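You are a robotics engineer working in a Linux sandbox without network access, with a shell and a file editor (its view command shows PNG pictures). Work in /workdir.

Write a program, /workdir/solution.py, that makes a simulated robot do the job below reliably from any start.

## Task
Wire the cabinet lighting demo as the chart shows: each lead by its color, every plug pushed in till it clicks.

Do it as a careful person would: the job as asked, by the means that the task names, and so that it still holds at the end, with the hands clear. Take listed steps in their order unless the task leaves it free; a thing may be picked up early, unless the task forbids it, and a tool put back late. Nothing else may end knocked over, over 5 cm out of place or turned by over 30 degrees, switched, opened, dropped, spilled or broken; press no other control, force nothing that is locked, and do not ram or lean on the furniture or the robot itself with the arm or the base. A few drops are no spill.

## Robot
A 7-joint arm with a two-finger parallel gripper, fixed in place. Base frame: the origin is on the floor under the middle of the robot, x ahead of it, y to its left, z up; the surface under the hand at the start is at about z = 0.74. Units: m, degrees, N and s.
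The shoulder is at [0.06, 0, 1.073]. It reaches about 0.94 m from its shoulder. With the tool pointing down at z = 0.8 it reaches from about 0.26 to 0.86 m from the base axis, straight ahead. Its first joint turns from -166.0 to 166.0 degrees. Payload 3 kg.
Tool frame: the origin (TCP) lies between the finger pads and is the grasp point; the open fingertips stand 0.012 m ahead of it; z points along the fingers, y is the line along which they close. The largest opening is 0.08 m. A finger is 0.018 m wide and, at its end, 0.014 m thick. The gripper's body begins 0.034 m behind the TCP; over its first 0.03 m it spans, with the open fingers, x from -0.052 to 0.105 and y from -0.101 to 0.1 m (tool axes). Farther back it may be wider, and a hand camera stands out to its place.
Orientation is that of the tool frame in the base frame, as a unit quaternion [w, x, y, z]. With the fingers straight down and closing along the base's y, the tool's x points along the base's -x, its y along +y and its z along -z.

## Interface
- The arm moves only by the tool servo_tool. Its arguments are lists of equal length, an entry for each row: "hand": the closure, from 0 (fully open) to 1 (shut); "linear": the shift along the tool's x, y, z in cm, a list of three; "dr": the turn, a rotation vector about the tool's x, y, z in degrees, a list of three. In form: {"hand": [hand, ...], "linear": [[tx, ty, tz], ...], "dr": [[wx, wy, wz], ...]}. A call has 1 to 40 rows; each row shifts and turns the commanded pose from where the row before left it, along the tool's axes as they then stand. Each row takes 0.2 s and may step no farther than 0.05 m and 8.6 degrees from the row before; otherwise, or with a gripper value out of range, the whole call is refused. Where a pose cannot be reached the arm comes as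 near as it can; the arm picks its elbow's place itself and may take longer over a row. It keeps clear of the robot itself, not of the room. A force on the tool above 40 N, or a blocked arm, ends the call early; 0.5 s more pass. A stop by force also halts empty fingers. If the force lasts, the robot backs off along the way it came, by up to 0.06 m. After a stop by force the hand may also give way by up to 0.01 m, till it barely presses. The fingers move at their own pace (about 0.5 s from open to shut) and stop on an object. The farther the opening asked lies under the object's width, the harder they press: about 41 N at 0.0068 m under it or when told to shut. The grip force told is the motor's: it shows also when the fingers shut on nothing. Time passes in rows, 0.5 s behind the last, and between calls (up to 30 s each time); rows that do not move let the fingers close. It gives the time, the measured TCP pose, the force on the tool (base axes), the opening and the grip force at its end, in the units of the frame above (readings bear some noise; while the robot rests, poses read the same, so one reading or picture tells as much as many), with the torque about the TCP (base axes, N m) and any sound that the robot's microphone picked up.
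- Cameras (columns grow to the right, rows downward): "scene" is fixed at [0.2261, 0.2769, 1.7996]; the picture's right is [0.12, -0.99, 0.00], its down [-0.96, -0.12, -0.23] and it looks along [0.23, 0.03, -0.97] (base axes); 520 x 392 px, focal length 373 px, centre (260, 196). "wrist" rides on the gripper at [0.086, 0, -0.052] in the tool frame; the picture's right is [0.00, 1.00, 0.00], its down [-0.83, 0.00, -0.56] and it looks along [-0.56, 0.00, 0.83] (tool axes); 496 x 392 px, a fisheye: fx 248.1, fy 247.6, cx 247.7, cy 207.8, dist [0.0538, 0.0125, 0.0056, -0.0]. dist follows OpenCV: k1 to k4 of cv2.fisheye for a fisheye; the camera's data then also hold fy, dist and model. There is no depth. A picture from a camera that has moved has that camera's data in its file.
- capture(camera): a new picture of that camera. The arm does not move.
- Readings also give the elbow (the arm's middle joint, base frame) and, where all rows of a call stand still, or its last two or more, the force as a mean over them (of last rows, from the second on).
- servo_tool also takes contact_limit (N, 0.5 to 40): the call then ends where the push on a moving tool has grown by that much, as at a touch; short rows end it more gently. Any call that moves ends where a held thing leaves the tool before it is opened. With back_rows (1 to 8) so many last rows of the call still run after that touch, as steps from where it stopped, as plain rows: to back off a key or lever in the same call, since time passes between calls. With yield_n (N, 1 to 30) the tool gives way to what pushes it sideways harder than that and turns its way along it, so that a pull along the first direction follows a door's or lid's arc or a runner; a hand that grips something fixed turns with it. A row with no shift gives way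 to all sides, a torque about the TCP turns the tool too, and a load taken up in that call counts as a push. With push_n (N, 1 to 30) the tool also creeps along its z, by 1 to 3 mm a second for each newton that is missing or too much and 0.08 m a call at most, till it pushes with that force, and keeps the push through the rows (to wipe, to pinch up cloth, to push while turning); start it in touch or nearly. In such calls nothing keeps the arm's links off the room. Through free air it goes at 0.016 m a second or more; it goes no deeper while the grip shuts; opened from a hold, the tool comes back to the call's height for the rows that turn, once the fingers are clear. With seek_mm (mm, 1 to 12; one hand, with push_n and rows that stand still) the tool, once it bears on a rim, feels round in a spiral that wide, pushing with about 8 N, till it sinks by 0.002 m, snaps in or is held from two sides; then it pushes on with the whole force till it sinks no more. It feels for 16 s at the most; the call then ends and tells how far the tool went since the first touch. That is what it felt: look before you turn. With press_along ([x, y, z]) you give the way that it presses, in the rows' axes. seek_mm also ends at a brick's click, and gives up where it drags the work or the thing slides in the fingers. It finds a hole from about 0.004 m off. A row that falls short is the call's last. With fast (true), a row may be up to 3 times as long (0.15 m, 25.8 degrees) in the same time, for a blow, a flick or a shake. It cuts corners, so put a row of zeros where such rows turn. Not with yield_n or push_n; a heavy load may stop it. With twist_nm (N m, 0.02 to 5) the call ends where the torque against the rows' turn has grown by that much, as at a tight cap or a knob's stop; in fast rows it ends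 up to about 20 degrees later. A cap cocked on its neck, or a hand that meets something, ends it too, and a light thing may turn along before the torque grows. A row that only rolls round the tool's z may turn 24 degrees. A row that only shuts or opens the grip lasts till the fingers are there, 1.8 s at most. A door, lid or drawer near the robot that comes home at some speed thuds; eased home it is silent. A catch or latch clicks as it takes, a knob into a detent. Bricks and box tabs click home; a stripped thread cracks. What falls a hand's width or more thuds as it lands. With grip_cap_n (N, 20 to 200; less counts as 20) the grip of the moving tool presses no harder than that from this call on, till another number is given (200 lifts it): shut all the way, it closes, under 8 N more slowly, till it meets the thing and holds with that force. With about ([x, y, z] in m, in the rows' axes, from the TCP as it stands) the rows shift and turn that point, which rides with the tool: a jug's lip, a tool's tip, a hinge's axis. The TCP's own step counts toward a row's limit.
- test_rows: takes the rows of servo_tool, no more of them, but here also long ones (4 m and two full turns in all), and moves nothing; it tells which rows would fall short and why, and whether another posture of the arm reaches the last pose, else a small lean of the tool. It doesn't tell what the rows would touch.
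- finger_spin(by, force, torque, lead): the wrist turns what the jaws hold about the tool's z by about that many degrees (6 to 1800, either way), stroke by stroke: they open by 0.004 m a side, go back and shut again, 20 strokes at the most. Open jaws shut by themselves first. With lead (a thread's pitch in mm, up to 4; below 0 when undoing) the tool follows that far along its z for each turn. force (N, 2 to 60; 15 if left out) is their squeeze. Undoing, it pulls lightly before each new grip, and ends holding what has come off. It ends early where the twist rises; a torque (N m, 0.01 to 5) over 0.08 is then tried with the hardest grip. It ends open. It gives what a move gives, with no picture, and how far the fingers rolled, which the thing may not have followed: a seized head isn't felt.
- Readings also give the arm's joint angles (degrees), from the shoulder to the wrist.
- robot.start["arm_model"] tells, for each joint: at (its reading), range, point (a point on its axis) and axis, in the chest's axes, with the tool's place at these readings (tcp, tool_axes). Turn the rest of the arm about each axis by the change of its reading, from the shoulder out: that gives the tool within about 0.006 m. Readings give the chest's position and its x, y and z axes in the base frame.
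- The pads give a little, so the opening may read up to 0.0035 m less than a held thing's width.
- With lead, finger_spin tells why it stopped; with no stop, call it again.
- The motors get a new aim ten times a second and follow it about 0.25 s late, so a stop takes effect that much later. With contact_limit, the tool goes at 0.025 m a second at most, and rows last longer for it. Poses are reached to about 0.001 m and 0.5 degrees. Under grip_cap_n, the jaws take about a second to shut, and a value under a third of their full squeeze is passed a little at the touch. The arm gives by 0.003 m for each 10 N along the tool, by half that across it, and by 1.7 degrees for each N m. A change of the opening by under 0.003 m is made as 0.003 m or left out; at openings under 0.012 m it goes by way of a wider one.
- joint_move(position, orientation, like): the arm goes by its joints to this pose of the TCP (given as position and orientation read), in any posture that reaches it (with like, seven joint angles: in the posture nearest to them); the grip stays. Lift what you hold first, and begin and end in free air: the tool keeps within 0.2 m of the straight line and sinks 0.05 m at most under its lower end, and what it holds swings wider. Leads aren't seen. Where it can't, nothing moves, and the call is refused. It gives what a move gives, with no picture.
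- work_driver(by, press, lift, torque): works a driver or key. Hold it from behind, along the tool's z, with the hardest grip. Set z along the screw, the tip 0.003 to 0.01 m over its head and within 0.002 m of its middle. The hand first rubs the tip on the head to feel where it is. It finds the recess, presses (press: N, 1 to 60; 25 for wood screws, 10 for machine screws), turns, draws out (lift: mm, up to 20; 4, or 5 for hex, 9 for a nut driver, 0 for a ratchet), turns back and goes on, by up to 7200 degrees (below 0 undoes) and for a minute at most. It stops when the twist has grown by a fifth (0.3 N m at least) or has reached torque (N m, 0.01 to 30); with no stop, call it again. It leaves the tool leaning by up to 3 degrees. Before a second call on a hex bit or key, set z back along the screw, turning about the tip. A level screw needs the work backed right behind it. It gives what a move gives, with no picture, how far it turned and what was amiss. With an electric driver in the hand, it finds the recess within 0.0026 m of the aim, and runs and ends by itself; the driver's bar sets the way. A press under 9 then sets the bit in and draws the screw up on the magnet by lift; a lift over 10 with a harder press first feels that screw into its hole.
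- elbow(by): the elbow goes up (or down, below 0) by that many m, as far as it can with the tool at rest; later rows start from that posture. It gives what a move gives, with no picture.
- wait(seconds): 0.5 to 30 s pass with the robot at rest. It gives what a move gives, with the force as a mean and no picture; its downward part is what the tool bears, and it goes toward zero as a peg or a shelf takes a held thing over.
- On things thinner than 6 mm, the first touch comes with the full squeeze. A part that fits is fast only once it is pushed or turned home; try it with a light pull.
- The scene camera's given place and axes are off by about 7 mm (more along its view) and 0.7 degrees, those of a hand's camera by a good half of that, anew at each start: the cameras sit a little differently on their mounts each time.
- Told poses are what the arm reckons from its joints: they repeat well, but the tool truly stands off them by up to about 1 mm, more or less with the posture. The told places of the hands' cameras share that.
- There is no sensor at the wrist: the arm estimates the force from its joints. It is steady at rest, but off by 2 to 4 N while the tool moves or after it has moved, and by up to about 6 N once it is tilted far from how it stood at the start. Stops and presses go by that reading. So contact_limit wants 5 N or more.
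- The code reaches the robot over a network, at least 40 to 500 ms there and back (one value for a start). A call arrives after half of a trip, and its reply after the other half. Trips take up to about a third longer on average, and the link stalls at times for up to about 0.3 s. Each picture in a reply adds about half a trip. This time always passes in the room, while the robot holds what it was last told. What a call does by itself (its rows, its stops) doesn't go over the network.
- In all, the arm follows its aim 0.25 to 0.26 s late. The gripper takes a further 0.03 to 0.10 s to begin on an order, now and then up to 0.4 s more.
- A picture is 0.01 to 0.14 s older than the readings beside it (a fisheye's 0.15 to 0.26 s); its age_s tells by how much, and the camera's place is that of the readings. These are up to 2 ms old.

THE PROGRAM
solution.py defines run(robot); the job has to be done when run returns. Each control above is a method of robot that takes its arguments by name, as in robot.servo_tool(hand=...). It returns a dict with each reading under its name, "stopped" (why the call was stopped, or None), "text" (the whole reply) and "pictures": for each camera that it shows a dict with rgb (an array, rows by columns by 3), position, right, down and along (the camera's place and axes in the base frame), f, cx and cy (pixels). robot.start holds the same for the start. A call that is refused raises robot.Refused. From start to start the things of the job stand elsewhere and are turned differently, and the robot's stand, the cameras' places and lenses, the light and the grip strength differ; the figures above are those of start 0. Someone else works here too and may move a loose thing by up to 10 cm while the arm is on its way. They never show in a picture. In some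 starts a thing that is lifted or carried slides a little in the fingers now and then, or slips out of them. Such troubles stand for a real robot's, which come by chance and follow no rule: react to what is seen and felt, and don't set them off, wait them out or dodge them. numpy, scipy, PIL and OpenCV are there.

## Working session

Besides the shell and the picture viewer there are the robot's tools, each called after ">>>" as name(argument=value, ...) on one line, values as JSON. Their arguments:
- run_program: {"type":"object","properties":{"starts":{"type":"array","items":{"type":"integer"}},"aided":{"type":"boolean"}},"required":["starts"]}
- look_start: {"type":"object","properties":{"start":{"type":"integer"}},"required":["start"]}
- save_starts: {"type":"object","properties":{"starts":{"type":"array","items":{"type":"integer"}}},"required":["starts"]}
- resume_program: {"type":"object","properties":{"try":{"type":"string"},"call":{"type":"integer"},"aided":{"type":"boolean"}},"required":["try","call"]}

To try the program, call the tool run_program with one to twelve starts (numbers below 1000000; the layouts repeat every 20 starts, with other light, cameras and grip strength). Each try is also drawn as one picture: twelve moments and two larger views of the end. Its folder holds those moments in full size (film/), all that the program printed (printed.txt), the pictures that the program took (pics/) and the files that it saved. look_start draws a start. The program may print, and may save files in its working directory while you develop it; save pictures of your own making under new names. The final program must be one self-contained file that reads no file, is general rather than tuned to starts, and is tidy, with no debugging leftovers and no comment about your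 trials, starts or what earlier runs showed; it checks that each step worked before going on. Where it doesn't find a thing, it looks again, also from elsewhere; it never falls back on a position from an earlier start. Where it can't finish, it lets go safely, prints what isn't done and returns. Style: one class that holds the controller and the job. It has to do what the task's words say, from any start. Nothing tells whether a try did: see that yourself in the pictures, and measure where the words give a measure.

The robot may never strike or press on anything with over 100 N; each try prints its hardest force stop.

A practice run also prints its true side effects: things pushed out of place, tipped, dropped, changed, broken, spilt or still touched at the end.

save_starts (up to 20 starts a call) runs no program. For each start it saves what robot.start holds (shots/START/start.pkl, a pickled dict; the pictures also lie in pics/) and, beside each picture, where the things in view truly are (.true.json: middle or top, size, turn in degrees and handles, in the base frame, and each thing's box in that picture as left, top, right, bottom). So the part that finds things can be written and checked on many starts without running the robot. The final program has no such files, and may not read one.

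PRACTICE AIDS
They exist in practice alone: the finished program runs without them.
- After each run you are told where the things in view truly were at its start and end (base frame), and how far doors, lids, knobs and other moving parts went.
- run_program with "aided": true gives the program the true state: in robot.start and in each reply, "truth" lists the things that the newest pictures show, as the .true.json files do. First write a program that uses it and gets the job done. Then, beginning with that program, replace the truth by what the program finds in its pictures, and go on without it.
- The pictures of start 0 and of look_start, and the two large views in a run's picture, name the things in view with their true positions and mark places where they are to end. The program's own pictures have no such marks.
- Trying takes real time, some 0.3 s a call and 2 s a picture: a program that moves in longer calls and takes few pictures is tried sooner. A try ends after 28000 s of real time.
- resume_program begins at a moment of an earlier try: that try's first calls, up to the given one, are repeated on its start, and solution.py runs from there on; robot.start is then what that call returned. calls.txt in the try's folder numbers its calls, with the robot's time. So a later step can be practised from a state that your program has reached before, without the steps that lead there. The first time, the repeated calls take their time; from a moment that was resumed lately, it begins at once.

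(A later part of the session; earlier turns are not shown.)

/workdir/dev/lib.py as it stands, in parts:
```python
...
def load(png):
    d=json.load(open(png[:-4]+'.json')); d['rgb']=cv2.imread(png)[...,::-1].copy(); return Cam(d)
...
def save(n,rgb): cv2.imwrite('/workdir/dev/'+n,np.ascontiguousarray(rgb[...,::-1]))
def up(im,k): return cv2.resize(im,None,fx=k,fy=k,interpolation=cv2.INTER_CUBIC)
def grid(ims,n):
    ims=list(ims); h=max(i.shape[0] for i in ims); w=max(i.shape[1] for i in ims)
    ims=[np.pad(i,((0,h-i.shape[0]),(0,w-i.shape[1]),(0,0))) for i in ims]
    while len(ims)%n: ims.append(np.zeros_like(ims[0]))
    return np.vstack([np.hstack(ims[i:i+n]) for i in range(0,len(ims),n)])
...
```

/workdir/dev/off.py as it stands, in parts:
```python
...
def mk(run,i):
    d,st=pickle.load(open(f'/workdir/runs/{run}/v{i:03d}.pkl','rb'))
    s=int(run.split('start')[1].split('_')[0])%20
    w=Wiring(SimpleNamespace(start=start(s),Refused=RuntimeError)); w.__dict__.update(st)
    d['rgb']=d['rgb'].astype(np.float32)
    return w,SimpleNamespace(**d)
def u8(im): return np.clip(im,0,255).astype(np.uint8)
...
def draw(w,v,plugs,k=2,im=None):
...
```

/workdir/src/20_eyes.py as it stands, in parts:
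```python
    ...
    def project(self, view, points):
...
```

```bash
cd /workdir && cat src/40_plugs.py src/60_job.py; cat dev/t_base.py dev/dbg.py dev/off.py dev/lib.py build.sh; ls runs/008_start0 | head -100
```

```text
    # ---------------------------------------------------------------- the plugs

    def plug_at(self, centre, ahead):
        side = self.unit(np.cross(UP, ahead))
        return SimpleNamespace(centre=np.array(centre, float), axes=np.array([ahead, side, np.cross(ahead, side)]).T)

    def outline(self, view, plug, grow=0.0):
        """The pixels of the plug's body, grown by that much."""
        corners = plug.centre + (np.array(list(product((-1, 1), repeat=3))) * (BODY + grow)) @ plug.axes.T
        mask = np.zeros(view.rgb.shape[:2], np.float32)
        hull = cv2.convexHull((8 * self.project(view, corners)).round().astype(np.int32))
        return cv2.fillConvexPoly(mask, hull, 1, shift=3)

    def loose_plugs(self, view, colour):
        """The plugs of that colour that lie on the table in this view, the surest first."""
        step = 0.001
        middle = self.local(self.eye(view)[0])
        points = self.plane(self.world((middle[0] - 0.3, -0.42, BODY[2])), *self.row.T[:2], (0.6, 0.46), step)
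        pixels = self.project(view, points)
        own = self.colours(view)[colour][0] * (1 - self.hidden(view))
        for k in self.plugged:
            if self.wanted[k] == colour:
                own = own * (1 - self.outline(view, self.seated(k), 0.003))
        others = sum(sure for name, (sure, _) in self.colours(view).items() if name != colour)
        own, others = self.sample(own, pixels), self.sample(np.minimum(others, 1), pixels)
        place = self.local(points)
        own[(place[..., 1] > -0.003) & (place[..., 0] > DEVICES[-1, 0, 0] - 0.035)] = 0
        evidence = np.maximum(own, 0.5 * others)

        x, y = np.meshgrid(np.arange(-26, 27), np.abs(np.arange(-14, 15)))
        pattern = (1.0 * ((np.abs(x) <= 13) & (y <= 5)) + 2.5 * ((x < -14) & (x > -24) & (y <= 2))
                   - 0.6 * ((np.abs(x) <= 14) & (y >= 10)) - 1.5 * ((x >= 19) & (y <= 6))
                   - 0.6 * ((x < -18) & (y >= 7) & (y <= 11)))
        pattern = (pattern / pattern[pattern > 0].sum()).astype(np.float32)
        thick = cv2.blur(own, (9, 9))
        guesses = []
        for _ in range(8):
            _, most, _, spot = cv2.minMaxLoc(thick)
            if most < 0.62:
                break
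            cv2.circle(thick, spot, 13, 0, -1)
            best = []
            for angle in np.radians(np.arange(0, 360, 7.5)):
                spin = np.array([[np.cos(angle), -np.sin(angle)], [np.sin(angle), np.cos(angle)]])
                patch = cv2.warpAffine(evidence, np.c_[spin, spot - spin @ (40, 19)], (81, 39),
                                       flags=cv2.INTER_LINEAR | cv2.WARP_INVERSE_MAP)
                _, score, _, (i, j) = cv2.minMaxLoc(cv2.matchTemplate(patch, pattern, cv2.TM_CCORR))
                best.append((score, angle, *(spot + spin @ (i - 14, j - 5))))
            guesses.append(max(best))
        plugs = []
        for score, angle, i, j in sorted(guesses, reverse=True):
            centre = points[0, 0] + self.row @ (i * step, j * step, 0)
            if score > 0.45 and all(np.linalg.norm(centre - plug.centre) > 0.011 for plug in plugs):
                plug = self.fit_plug([view], colour, self.plug_at(centre, self.heading(np.degrees(angle) - 90)),
                                     (0.005, 0.005, 0.0003, 0.01, 0.01, 0.2))
                plug.score = score
                if plug.fit > 0.35 and all(np.linalg.norm(plug.centre - other.centre) > 0.011 for other in plugs):
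                    plugs.append(plug)
        return plugs

    def seated(self, socket):
        """Where a plug stands when it is home in that socket."""
        return self.plug_at(self.sockets[socket] - BODY[0] * self.row[:, 1], self.row[:, 1])

    def rim_edges(self, view, colour, plug, reach, held):
        """Points along the body's outline, their outward normals and the colour's edge near each."""
        corners = np.array(list(product((-1, 1), repeat=3))) * (BODY - EDGE_RADIUS)
        pixels = self.project(view, plug.centre + corners @ plug.axes.T)
        hull = cv2.convexHull(pixels.astype(np.float32), returnPoints=False).ravel()
        points, normals = [], []
        for a, b in zip(hull, np.roll(hull, -1)):
            along = pixels[b] - pixels[a]
            normal = self.unit(along[::-1] * (1, -1))
            normal *= np.sign(normal @ (pixels[a] - pixels.mean(0)))
            count = int(np.linalg.norm(along) / 1.5) + 1
            points += [corners[a] + (corners[b] - corners[a]) * (k + 0.5) / count for k in range(count)]
            normals += [normal] * count
        points, normals = np.array(points), np.array(normals)
        rim = self.rim(view, plug, points, normals)
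        steps = np.arange(-reach - 3, reach + 3.01, 0.25)
        chroma = self.sample(self.colours(view)[colour][1], rim[:, None] + steps[:, None] * normals[:, None])
        inside = np.array([chroma[:, k - 10:k].mean(1) for k in range(12, len(steps) - 12)]).T
        outside = np.array([chroma[:, k + 1:k + 11].mean(1) for k in range(12, len(steps) - 12)]).T
        at = (inside - outside).argmax(1)
        rows = np.arange(len(at))
        near = at[:, None] + 12 + np.arange(-8, 9)
        fall = np.maximum(chroma[rows[:, None], near - 1] - chroma[rows[:, None], near + 1], 0) ** 2 + 1e-9
        edges = rim + ((fall * steps[near]).sum(1) / fall.sum(1))[:, None] * normals
        inside, outside = inside[rows, at], outside[rows, at]
        good = (inside > max(8, 0.3 * np.median(inside))) & (outside < 0.55 * inside)
        if not held:
            good &= self.sample(self.hidden(view), edges[None], 1)[0] < 0.5
        return points[good], normals[good], edges[good], len(good)

    def rim(self, view, plug, points, normals):
        points = plug.centre + points @ plug.axes.T
        bulge = EDGE_RADIUS * view.focal[0] / np.linalg.norm(points - self.eye(view)[0], axis=-1)
        return self.project(view, points) + bulge[:, None] * normals

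    def fit_plug(self, views, colour, guess, leeway, held=False):
        """Fits the plug's outline to its colour's edges; leeway is how far each of six ways may be off."""
        def moved(x):
            x = x * leeway
            return SimpleNamespace(centre=guess.centre + guess.axes @ x[:3], axes=guess.axes @ self.turn(x[3:]))

        def misfit(x, found):
            return np.concatenate([((self.rim(view, moved(x), points, normals) - edges) * normals).sum(1)
                                   for view, (points, normals, edges, _) in zip(views, found)])

        x = np.zeros(6)
        for reach in (7, 5, 4, 3, 2, 2):
            found = [self.rim_edges(view, colour, moved(x), reach, held) for view in views]
            for _ in range(3):
                errors = misfit(x, found)
                slopes = np.array([misfit(x + 0.01 * e, found) - errors for e in np.eye(6)]).T / 0.01
                weights = 1 / (1 + (errors / (0.35 * reach)) ** 2)
                x = x - np.linalg.solve(slopes.T * weights @ slopes + np.eye(6), slopes.T @ (weights * errors) + x)
        plug, errors = moved(x), np.abs(misfit(x, found))
        parts = np.split(errors, np.cumsum([len(points) for points, *_ in found])[:-1])
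        plug.fit = min((part < 1.0).sum() / count for part, (*_, count) in zip(parts, found))
        return plug

    # ---------------------------------------------------------------- picking a plug up

    def look_down(self, point, height=0.15):
        """A picture from above that shows the point and the cord behind it."""
        s, n, _ = self.local(point)
        self.travel(*self.first_pose(
            [(self.world((s, min(n + 0.02, -0.03) - back, height)), self.hand_axes(self.heading(0), tilt))
             for tilt in (0, 10, 20) for back in (0, 0.025, 0.05, 0.09)], room=0.02))
        return self.look()

    def spot_plug(self, colour, near):
        """The loose plug of that colour nearest to a point, seen from right above it, and that view."""
        for _ in range(3):
            view = self.look_down(near)
            plugs = self.loose_plugs(view, colour)
            if not plugs:
                break
            plug = min(plugs, key=lambda plug: np.linalg.norm(plug.centre - near))
            if np.linalg.norm((plug.centre - near)[:2]) < 0.05:
                return plug, view
            near = plug.centre
        raise Trouble(f"no loose {colour} plug is in view")

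    def grasp_pose(self, plug, tilt, back, lift, swivel=0):
        """The tool's pose for a grasp that far behind the body's middle, the fingertips lift above the table."""
        axes = self.hand_axes(self.turn(np.radians(swivel) * UP) @ plug.axes[:, 0], tilt)
        position = plug.centre - back * plug.axes[:, 0]
        rest = max(plug.centre[2] - BODY[2], self.origin[2])
        position[2] = rest + lift - 0.012 * axes[2, 2] + 0.009 * abs(axes[2, 0])
        return position, axes

    def clutter(self, view, plug, pose, opening):
        """The area, in square millimetres, of other plugs and cords where the fingers come down and close."""
        position, axes = pose
        side = axes[:, 1]
        ahead = np.cross(side, UP)
        anything = np.minimum(sum(sure for sure, _ in self.colours(view).values()), 1)
        anything = anything * (1 - self.outline(view, plug, 0.0015))
        middle = (position + 0.006 * axes[:, 2]) * (1, 1, 0) + (self.origin[2] + 0.005) * UP
        x, y = np.meshgrid(np.arange(-0.012, 0.0121, 0.001), np.arange(0.006, opening / 2 + 0.017, 0.001))
        points = middle + x[..., None] * ahead + np.array([y, -y])[..., None] * side
        return self.sample(anything, self.project(view, points)).sum()

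    def plan_grasp(self, plug, view, socket):
        """The best grasp that is free, in reach and lets the hand get to the socket."""
        tilts = (20, 25) if SOCKET_S[socket] > DEVICES[-1, 0, 0] else (15, 20, 10, 25, 5)
        plans = []
        for (rank, tilt), back, opening, swivel in product(enumerate(tilts), (0.005, 0.009, 0.002, 0.013),
                                                           (0.026, 0.019), (0, -12, 12)):
            pose = self.grasp_pose(plug, tilt, back, 0.0012, swivel)
            clutter = self.clutter(view, plug, pose, opening + 0.4 * abs(swivel) / 1000)
            cost = clutter / 8 + 0.3 * rank + 200 * abs(back - 0.005) + 0.5 * (opening < 0.02) + abs(swivel) / 8
            plans.append(SimpleNamespace(cost=cost, clutter=clutter, pose=pose, tilt=tilt, back=back, swivel=swivel,
                                         opening=opening + 0.4 * abs(swivel) / 1000))
        for plan in sorted(plans, key=lambda plan: plan.cost):
            position, axes = plan.pose
            if (min(self.clearance(position + h * UP, axes, plan.opening) for h in (0, 0.025, 0.05)) > 0.004
                    and all(self.posture(position + h * UP, axes) is not None for h in (0, 0.05))):
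                return plan
        return None

    def pick(self, colour, near, socket):
        """Picks up the plug nearest to a point; gives its pose in the tool frame."""
        plug, above = self.spot_plug(colour, near)
        plan = self.plan_grasp(plug, above, socket)
        if plan is None:
            raise Trouble(f"the {colour} plug can't be taken where it lies")
        self.grip(plan.opening)
        self.travel(plan.pose[0] + 0.05 * UP, plan.pose[1])
        plug = self.fit_plug([above, self.look()], colour, plug, (0.004, 0.004, 0.003, 0.05, 0.08, 0.15))
        if plug.fit < 0.45:
            raise Trouble(f"the {colour} plug is no longer where it lay")
        position, axes = self.grasp_pose(plug, plan.tilt, plan.back, 0.0012, plan.swivel)
        if not self.slide(position + 0.012 * UP, axes, step=0.005, contact_limit=7):
            raise Trouble("the fingers met something on their way down")
        self.slide(position, axes, step=0.002, contact_limit=6)
        self.grip(0)
        if not 0.0095 < self.width < 0.013:
            raise Trouble(f"the fingers did not get the {colour} plug by its sides")
        held = SimpleNamespace(centre=(plug.centre - self.position) @ self.axes * (1, 0, 1),
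                               axes=self.hand_axes(np.array([1.0, 0, 0]), plan.tilt).T)
        self.slide(self.position + 0.042 * UP, step=0.005, contact_limit=9)
        return held

    # ---------------------------------------------------------------- plugging it in

    def tool_for(self, held, centre, ahead):
        """The tool's pose that puts the held plug there."""
        axes = self.plug_at(centre, ahead).axes @ held.axes.T
        return centre - axes @ held.centre, axes

    def check_hold(self, colour, held):
        """Measures how the plug now sits in the fingers."""
        view = self.look()
        guess = SimpleNamespace(centre=self.position + self.axes @ held.centre, axes=self.axes @ held.axes)
        plug = self.fit_plug([view], colour, guess, (0.002, 0.001, 0.002, 0.01, 0.06, 0.01), held=True)
        return SimpleNamespace(centre=(plug.centre - self.position) @ self.axes, axes=self.axes.T @ plug.axes,
                               fit=plug.fit)

    def insert(self, colour, held, socket):
        into, home = self.row[:, 1], self.seated(socket).centre
        self.carry(*self.tool_for(held, home - 0.035 * into + 0.018 * UP, into))
        self.slide(*self.tool_for(held, home - 0.025 * into, into), step=0.005, contact_limit=8)
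        held = self.check_hold(colour, held)
        self.slide(*self.tool_for(held, home - 0.013 * into, into), step=0.003)
        self.push(held, socket)
        self.plugged.add(socket)
        self.grip(0.024)
        self.slide(self.position + 0.04 * UP - 0.01 * into, step=0.01)

    def push(self, held, socket):
        along = (self.axes.T @ self.row[:, 1]).tolist()
        return self.servo(np.zeros((3, 3)), np.zeros((3, 3)), push_n=22, seek_mm=3, press_along=along)

def run(robot):
    w=Dbg(robot); w.find_row(); w.survey()
    w.wanted='purple yellow yellow purple orange orange red green blue blue red green'.split()
    seen={c:[] for c in HUES}
    for s in (0.08,0.3,0.52,0.74):
        v=w.look_down(w.world((s,-0.12,0)),0.17)
        for c in HUES:
            for p in w.loose_plugs(v,c):
                if abs(w.local(p.centre)[0]-s)<0.2 and all(np.linalg.norm(p.centre-q)>0.015 for q in seen[c]): seen[c].append(p.centre)
    for c in ['yellow','orange','blue','purple','green','red']:
        socks=[k for k in range(12) if w.wanted[k]==c]; pl=sorted(seen[c],key=lambda p:w.local(p)[0])
        pairs=sorted(zip(pl,socks),key=lambda x:np.linalg.norm(x[0]-w.sockets[x[1]]))
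        for p,k in pairs:
            print(c,k,w.clock)
            try: w.insert(c,w.pick(c,p,k),k)
            except Trouble as e:
                print('TROUBLE',e); w.grip(0.03); w.slide(w.position+0.05*UP)
    for s in (0.7,0.42,0.15): w.look_down(w.world((s,-0.1,0)),0.17)

import pickle, time
class Dbg(Wiring):
    n=0
    def look(self,camera='wrist'):
        v=super().look(camera); Dbg.n+=1; v.id=Dbg.n
        d=dict(v.__dict__); d['rgb']=v.rgb.astype(np.uint8)
        pickle.dump((d,self.state()),open('v%03d.pkl'%Dbg.n,'wb'))
        return v
    def state(self): return {k:getattr(self,k) for k in ('mount','white','origin','row','sockets','wanted','plugged')}
    def take(self,r):
        self.clock=r.get('clock'); return super().take(r)
    def adjust(self,v,s):
        e=super().adjust(v,s); print('adjust %.2f'%e,[len(x) for x in s],(self.mount*1e3).round(1),self.origin.round(4),'%.2f'%np.degrees(np.arctan2(self.row[1,1],self.row[0,1]))); return e
    def row_guesses(self,v):
        g=super().row_guesses(v); print('row %.2f'%(g[0][0]/len(v))**(1/3),g[0][1].round(3),np.degrees(g[0][2]).round(1)); return g
    def plan_grasp(self,plug,view,socket):
        p=super().plan_grasp(plug,view,socket)
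        print(' plug',self.local(plug.centre).round(3),'bear %.0f fit %.2f'%(self.bearing(plug.axes[:,0]),plug.fit),'v',view.id,p and {k:round(float(v),3) for k,v in p.__dict__.items() if k!='pose'}); return p
    def check_hold(self,c,held):
        h=super().check_hold(c,held)
        print(' hold v%d d'%Dbg.n,((h.centre-held.centre)@held.axes*1e3).round(1),np.degrees(self.rotvec(held.axes.T@h.axes)).round(1),'fit %.2f'%h.fit,'w',self.width,'q',np.degrees(self.joints).round(0))
        pickle.dump((held,h,c),open('h%03d.pkl'%Dbg.n,'wb')); return h
    def tip(self,held,socket): return ((self.position+self.axes@(held.centre+PIN_TIP*held.axes[:,0])-self.sockets[socket])@self.row*1e3).round(1)
    def push(self,held,socket):
        a=self.tip(held,socket); t=self.clock; r=super().push(held,socket)
        print(' push',a,'->',self.tip(held,socket),'%.1fs'%(self.clock-t),(self.force@self.row).round(0),[l for l in r['text'].split('\n') if not l.startswith(('joint','chest','elbow','orient','clock','position','ft_','force','mean','grip_w','finger_f'))]); return r
from lib import *
import core
from core import *
def mk(run,i):
    d,st=pickle.load(open(f'/workdir/runs/{run}/v{i:03d}.pkl','rb'))
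    s=int(run.split('start')[1].split('_')[0])%20
    w=Wiring(SimpleNamespace(start=start(s),Refused=RuntimeError)); w.__dict__.update(st)
    d['rgb']=d['rgb'].astype(np.float32)
    return w,SimpleNamespace(**d)
def u8(im): return np.clip(im,0,255).astype(np.uint8)
def truth(s):
    T={}
    for c in ['scene','wrist']:
        for t in json.load(open(f'/workdir/shots/{s%20}/pics/000_{c}.true.json'))['things']:
            if 'plug' in t['name']: T[(t['name'].split()[0],tuple(t['centre']))]=t['yaw']+90
    return T
def draw(w,v,plugs,k=2,im=None):
    if im is None: im=np.ascontiguousarray(up(u8(v.rgb),k))
    for p in plugs:
        C=np.array(list(product((-1,1),repeat=3)))*BODY
        px=(w.project(v,p.centre+C@p.axes.T)+0.5)*k-0.5
        for a in range(8):
            for b in range(a):
                if bin(a^b).count('1')==1: cv2.line(im,tuple((px[a]*8).round().astype(int)),tuple((px[b]*8).round().astype(int)),(255,255,255),1,cv2.LINE_AA,3)
        t=(w.project(v,p.centre+0.024*p.axes[:,0])+0.5)*k-0.5
        cv2.circle(im,tuple(t.round().astype(int)),2,(0,255,255),-1)
    return im
import numpy as np, cv2, json, pickle, glob, os
from scipy.spatial.transform import Rotation as Rot
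class Cam:
    def __init__(s,d):
        s.d=d
        s.p=np.array(d['position'],float); R=np.array([d['right'],d['down'],d['along']],float).T
        u,_,vt=np.linalg.svd(R); s.R=u@vt
        s.f=np.array([d['f'],d.get('fy',d['f'])]); s.c=np.array([d['cx'],d['cy']]); s.k=np.array(d['dist']) if 'dist' in d else None
        s.rgb=d.get('rgb')
    def proj(s,P):
        q=(np.asarray(P,float)-s.p)@s.R
        if s.k is None: return q[...,:2]/q[...,2:]*s.f+s.c
        r=np.linalg.norm(q[...,:2],axis=-1); t=np.arctan2(r,q[...,2]); t2=t*t
        td=t*(1+t2*(s.k[0]+t2*(s.k[1]+t2*(s.k[2]+t2*s.k[3]))))
        return q[...,:2]*(td/np.maximum(r,1e-12))[...,None]*s.f+s.c
    def ray(s,uv):
        m=(np.asarray(uv,float)-s.c)/s.f
        if s.k is None: q=np.concatenate([m,np.ones_like(m[...,:1])],-1)
        else:
            td=np.linalg.norm(m,axis=-1); t=td.copy()
            for _ in range(12):
                t2=t*t; t=td/(1+t2*(s.k[0]+t2*(s.k[1]+t2*(s.k[2]+t2*s.k[3]))))
            q=np.concatenate([m*(np.sin(t)/np.maximum(td,1e-12))[...,None],np.cos(t)[...,None]],-1)
        q=q/np.linalg.norm(q,axis=-1,keepdims=True)
        return q@s.R.T
    def onz(s,uv,z):
        r=s.ray(uv); return s.p+r*((z-s.p[2])/r[...,2])[...,None]
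def load(png):
    d=json.load(open(png[:-4]+'.json')); d['rgb']=cv2.imread(png)[...,::-1].copy(); return Cam(d)
def start(s): return pickle.load(open(f'/workdir/shots/{s}/start.pkl','rb'))
def save(n,rgb): cv2.imwrite('/workdir/dev/'+n,np.ascontiguousarray(rgb[...,::-1]))
def up(im,k): return cv2.resize(im,None,fx=k,fy=k,interpolation=cv2.INTER_CUBIC)
def grid(ims,n):
    ims=list(ims); h=max(i.shape[0] for i in ims); w=max(i.shape[1] for i in ims)
    ims=[np.pad(i,((0,h-i.shape[0]),(0,w-i.shape[1]),(0,0))) for i in ims]
    while len(ims)%n: ims.append(np.zeros_like(ims[0]))
    return np.vstack([np.hstack(ims[i:i+n]) for i in range(0,len(ims),n)])
def warp(c,O,ax,ay,nx,ny,res):
    i,j=np.meshgrid(np.arange(nx),np.arange(ny))
    P=np.asarray(O)+i[...,None]*res*np.asarray(ax)+j[...,None]*res*np.asarray(ay)
    uv=c.proj(P).astype(np.float32)
    return cv2.remap(c.rgb,uv[...,0],uv[...,1],cv2.INTER_CUBIC)
#!/bin/bash
# usage: build.sh [dev tail file]
cd /workdir
if [ -n "$1" ]; then cat src/[0-8]*.py dev/dbg.py $1 > solution.py; else cat src/*.py > solution.py; fi
cat src/[0-8]*.py > dev/core.py
python3 -m py_compile solution.py
calls.txt
film
film.png
h015.pkl
h019.pkl
h022.pkl
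h025.pkl
h028.pkl
h032.pkl
h035.pkl
h038.pkl
h041.pkl
h044.pkl
h047.pkl
h051.pkl
pics
printed.txt
solution.py
v001.pkl
v002.pkl
v003.pkl
v004.pkl
v005.pkl
v006.pkl
v007.pkl
v008.pkl
v009.pkl
v010.pkl
v011.pkl
v012.pkl
v013.pkl
v014.pkl
v015.pkl
v016.pkl
v017.pkl
v018.pkl
v019.pkl
v020.pkl
v021.pkl
v022.pkl
v023.pkl
v024.pkl
v025.pkl
v026.pkl
v027.pkl
v028.pkl
v029.pkl
v030.pkl
v031.pkl
v032.pkl
v033.pkl
v034.pkl
v035.pkl
v036.pkl
v037.pkl
v038.pkl
v039.pkl
v040.pkl
v041.pkl
v042.pkl
v043.pkl
v044.pkl
v045.pkl
v046.pkl
v047.pkl
v048.pkl
v049.pkl
v050.pkl
v051.pkl
v052.pkl
v053.pkl
v054.pkl
```

View /workdir/runs/008_start0/film.png

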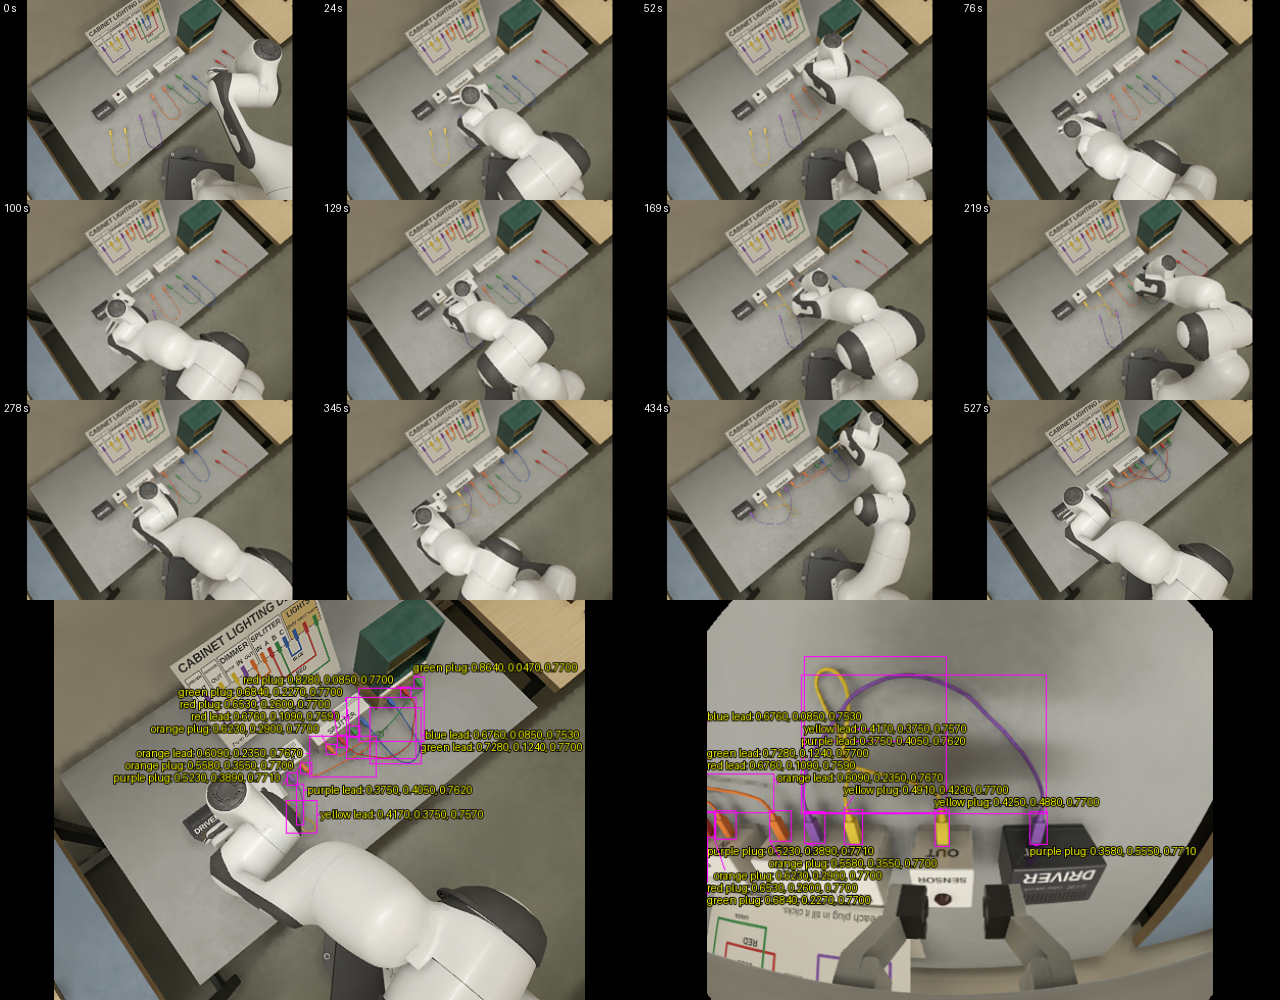

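```bash
cd /workdir && cat runs/008_start0/printed.txt | cut -c1-420; nproc; free -g
```

```text
row 0.90 [0.322 0.619 0.74 ] 45.0
row 0.95 [0.318 0.608 0.74 ] 45.0
adjust 0.07 [6, 7, 7, 7, 6, 4, 4] [ 1.6  0.1 -3.6 -6.8  4.   3.6] [0.3172 0.6135 0.7399] 45.06
adjust 0.06 [5, 7, 6, 7, 6, 4, 3] [ 1.7  0.1 -3.6 -6.7  3.8  3.5] [0.3172 0.6135 0.7399] 45.07
yellow 1 48.0
 plug [ 0.006 -0.086  0.006] bear -29 fit 0.87 v 13 {'cost': 0.0, 'clutter': 0.0, 'tilt': 15.0, 'back': 0.005, 'swivel': 0.0, 'opening': 0.026}
 hold v15 d [-3.8 -0.4  1.9] [ 0.2 -0.1 -0.2] fit 0.56 w 0.011 q [ 52.  33.  -1. 128. -19.   4.  26.]
 push [ 0.4 -2.9 -0. ] -> [-0.3  7.8  1.3] 3.8s [  1. -10.   2.] ['the tool went since the first touch: [0.0053, 0.0054, 0.0007]', 'heard: snap', 'stopped in row 3: it sank and bears again, or is held from two sides; the commanded pose is now the measured one']
yellow 2 91.7
 plug [ 0.108 -0.077  0.006] bear 43 fit 0.88 v 17 {'cost': 0.8, 'clutter': 0.0, 'tilt': 15.0, 'back': 0.009, 'swivel': 0.0, 'opening': 0.026}
 hold v19 d [-0.6 -0.3  0.5] [-0.  -2.6  0.2] fit 0.56 w 0.011 q [ 48.  32.  -2. 130.  13.   3. -12.]
 push [-0.3 -3.7 -0.2] -> [-0.5 10.1  0.8] 4.3s [ 1. -9.  2.] ['the tool went since the first touch: [0.0053, 0.0054, 0.0007]', 'heard: snap', 'stopped in row 3: it sank and bears again, or is held from two sides; the commanded pose is now the measured one']
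orange 4 131.6
 plug [ 0.311 -0.069  0.006] bear -3 fit 0.87 v 20 {'cost': 0.0, 'clutter': 0.0, 'tilt': 15.0, 'back': 0.005, 'swivel': 0.0, 'opening': 0.026}
 hold v22 d [-2.  -0.6  1.6] [-0.  -1.9  0.1] fit 0.66 w 0.011 q [ 29.  33.   6. 128.   0.   4. -12.]
 push [-0.3 -3.1 -0.2] -> [-0.1  9.1  0.8] 5.5s [ 2. -9.  1.] ['the tool went since the first touch: [0.0052, 0.0053, 0.0008]', 'heard: snap', 'stopped in row 3: it sank and bears again, or is held from two sides; the commanded pose is now the measured one']
orange 5 163.0
 plug [ 0.392 -0.073  0.006] bear 5 fit 0.85 v 23 {'cost': 4.92, 'clutter': 35.359, 'tilt': 15.0, 'back': 0.005, 'swivel': 0.0, 'opening': 0.019}
 hold v25 d [-1.9 -0.7  1.6] [ 0.1 -1.6 -0.1] fit 0.60 w 0.011 q [ 17.  36.   9. 123.   4.   7. -25.]
 push [-0.2 -3.1 -0.2] -> [-0.   8.7  0.9] 9.7s [ 0. -8.  2.] ['the tool went since the first touch: [0.0047, 0.0058, 0.0011]', 'heard: snap', 'stopped in row 3: it sank and bears again, or is held from two sides; the commanded pose is now the measured one']
blue 8 200.2
 plug [ 0.497 -0.143  0.006] bear 8 fit 0.85 v 26 {'cost': 11.584, 'clutter': 92.674, 'tilt': 15.0, 'back': 0.005, 'swivel': 0.0, 'opening': 0.026}
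 hold v28 d [ 1.5 -0.5  0.2] [ 0.1 -1.5  0. ] fit 0.83 w 0.011 q [  5.  41.  10. 110.   5.  17. -38.]
 push [-0.7 -2.3  0.4] -> [ 0.1 11.  -0. ] 9.4s [ 0. -8.  0.] ['the tool went since the first touch: [0.0052, 0.0055, 0.0016]', 'heard: snap', 'stopped in row 3: it sank and bears again, or is held from two sides; the commanded pose is now the measured one']
blue 9 239.8
 plug [ 0.608 -0.085  0.006] bear 7 fit 0.85 v 30 {'cost': 0.0, 'clutter': 0.0, 'tilt': 20.0, 'back': 0.005, 'swivel': 0.0, 'opening': 0.026}
 hold v32 d [ 0.6 -0.4  0.8] [ 0.1  0.8 -0.3] fit 0.66 w 0.011 q [ -6.  49.  15.  98.   7.  20. -49.]
 push [-0.2 -2.7 -1.1] -> [-0.1 11.  -0.1] 4.2s [  0. -10.  -0.] ['the tool went since the first touch: [0.005, 0.005, 0.0008]', 'heard: snap', 'stopped in row 3: it sank and bears again, or is held from two sides; the commanded pose is now the measured one']
purple 3 274.2
 plug [ 0.27  -0.161  0.006] bear -23 fit 0.84 v 33 {'cost': 12.426, 'clutter': 88.207, 'tilt': 20.0, 'back': 0.002, 'swivel': 0.0, 'opening': 0.019}
 hold v35 d [-0.1 -0.4  1.7] [-0.1  1.1 -0. ] fit 0.81 w 0.011 q [ 34.  33.   4. 131.  -8.  -4.  -0.]
 push [ 0.3 -3.3 -0.3] -> [-0.7 11.7 -0.2] 4.5s [ 0. -9.  1.] ['the tool went since the first touch: [0.0053, 0.0053, 0.0006]', 'heard: snap', 'stopped in row 3: it sank and bears again, or is held from two sides; the commanded pose is now the measured one']
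purple 0 312.1
 plug [ 0.182 -0.114  0.006] bear 32 fit 0.88 v 36 {'cost': 0.0, 'clutter': 0.0, 'tilt': 15.0, 'back': 0.005, 'swivel': 0.0, 'opening': 0.026}
 hold v38 d [ 1.4 -0.3  0.7] [ 0.  -2.3  0. ] fit 0.88 w 0.011 q [ 77.  36. -12. 124.   9.   7.  14.]
 push [-0.1 -3.4 -0.5] -> [-0.6 11.7  0.4] 4.5s [ 1. -9.  1.] ['the tool went since the first touch: [0.0052, 0.0052, 0.0006]', 'heard: snap', 'stopped in row 3: it sank and bears again, or is held from two sides; the commanded pose is now the measured one']
green 7 347.9
 plug [ 0.425 -0.084  0.006] bear 11 fit 0.87 v 39 {'cost': 19.18, 'clutter': 153.436, 'tilt': 15.0, 'back': 0.005, 'swivel': 0.0, 'opening': 0.026}
 hold v41 d [ 1.4 -0.3  1. ] [ 0.1 -1.2 -0.1] fit 0.71 w 0.011 q [  9.  39.   9. 115.   6.  13. -34.]
 push [-0.  -2.8  0.2] -> [-0.3 11.5  0.2] 4.2s [-1. -9. -0.] ['the tool went since the first touch: [0.0053, 0.0053, 0.0006]', 'heard: snap', 'stopped in row 3: it sank and bears again, or is held from two sides; the commanded pose is now the measured one']
green 11 385.6
 plug [ 0.505 -0.066  0.006] bear 21 fit 0.87 v 42 {'cost': 9.473, 'clutter': 64.585, 'tilt': 25.0, 'back': 0.002, 'swivel': 0.0, 'opening': 0.019}
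 hold v44 d [-0.3 -0.3  0.3] [-0.1 -6.2  0. ] fit 0.37 w 0.011 q [-14.  61.  19.  76.   6.  29. -56.]
 push [-1.  -3.1 -0.5] -> [-0.6  9.6 -1. ] 11.5s [-1. -9. -2.] ['the tool went since the first touch: [0.0054, 0.0054, 0.0013]', 'heard: snap', 'stopped in row 3: it sank and bears again, or is held from two sides; the commanded pose is now the measured one']
red 10 437.5
 plug [ 0.827 -0.12   0.006] bear 16 fit 0.87 v 45 {'cost': 0.0, 'clutter': 0.0, 'tilt': 20.0, 'back': 0.005, 'swivel': 0.0, 'opening': 0.026}
 hold v47 d [-1.1 -0.2  0.9] [ 0.1  0.4 -0.1] fit 0.53 w 0.0112 q [ -4.  54.  10.  87.  13.  26. -56.]
 push [-0.2 -3.7  1. ] -> [-0.4  9.   0.3] 4.2s [ -0. -10.   1.] ['the tool went since the first touch: [0.0064, 0.0064, 0.0011]', 'heard: snap', 'stopped in row 3: it sank and bears again, or is held from two sides; the commanded pose is now the measured one']
red 6 472.0
 plug [ 0.697 -0.102  0.006] bear 11 fit 0.87 v 49 {'cost': 10.996, 'clutter': 71.166, 'tilt': 15.0, 'back': 0.013, 'swivel': 0.0, 'opening': 0.019}
 hold v51 d [ 1.4 -0.3  0.9] [-0.1 -0.1  0.3] fit 0.84 w 0.011 q [ 15.  36.   7. 121.  11.  10. -34.]
 push [ 0.3 -3.  -0.1] -> [-0.5 11.5  0.3] 4.9s [ 1. -8.  1.] ['the tool went since the first touch: [0.005, 0.0052, 0.0003]', 'heard: snap', 'stopped in row 3: it sank and bears again, or is held from two sides; the commanded pose is now the measured one']
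2
               total        used        free      shared  buff/cache   available
Mem:               3           0           3           0           0           3
Swap:              0           0           0
```

```bash
cd /workdir/dev && cat > /tmp/g.py <<'E'
from off import *
import sys
run=sys.argv[1]; ids=[int(a) for a in sys.argv[3:]]; n=int(sys.argv[2])
ims=[]
for i in ids:
    w,v=mk(run,i); im=np.ascontiguousarray(u8(v.rgb)[::-1,::-1]); cv2.putText(im,str(i),(5,20),0,0.7,(0,255,255),2); ims.append(im)
save('g.png',grid(ims,n))
E
cp /tmp/g.py g.py; python3 g.py 008_start0 3 1 23 26 33 39 42 49 52 53
```

```text
(no output)
```

View /workdir/dev/g.png

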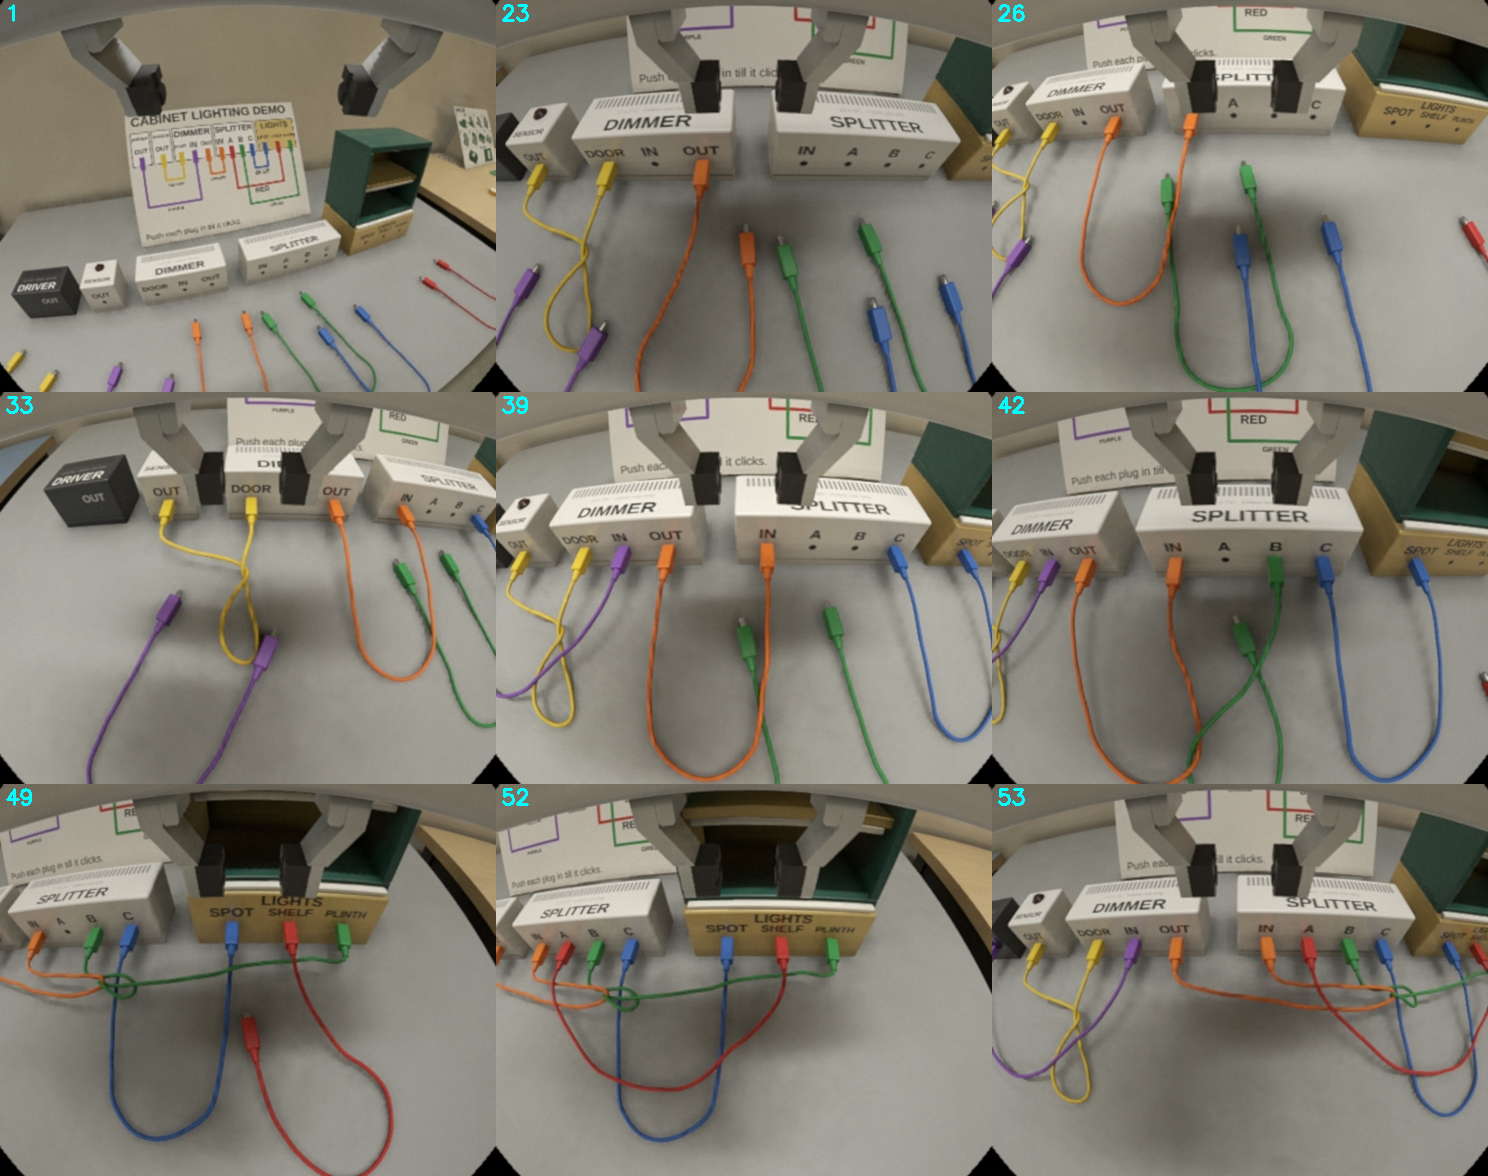

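```bash
cd /workdir/dev && cat > h.py <<'E'
from off import *
import sys
run=sys.argv[1]; ims=[]
fs=sorted(glob.glob(f'/workdir/runs/{run}/h*.pkl'))
if len(sys.argv)>2: fs=[f for f in fs if int(f[-7:-4]) in map(int,sys.argv[2:])]
for f in fs:
    i=int(f[-7:-4]); w,v=mk(run,i); held,h,c=pickle.load(open(f,'rb'))
    P,A=v.tool
    p=SimpleNamespace(centre=P+A@h.centre,axes=A@h.axes)
    k=4
    raw=np.ascontiguousarray(up(u8(v.rgb),k))
    im=draw(w,v,[p],k)
    cx,cy=w.project(v,P).astype(int)
    sl=np.s_[(cy-65)*k:(cy+35)*k,(cx-30)*k:(cx+30)*k]
    im=np.ascontiguousarray(cv2.addWeighted(im,0.35,raw,0.65,0)[sl][::-1,::-1]); cv2.putText(im,'%d %.2f'%(i,h.fit),(5,20),0,0.6,(0,255,255),2)
    ims.append(im)
save('g.png',grid(ims,6))
E
python3 h.py 008_start0
```

```text
(no output)
```

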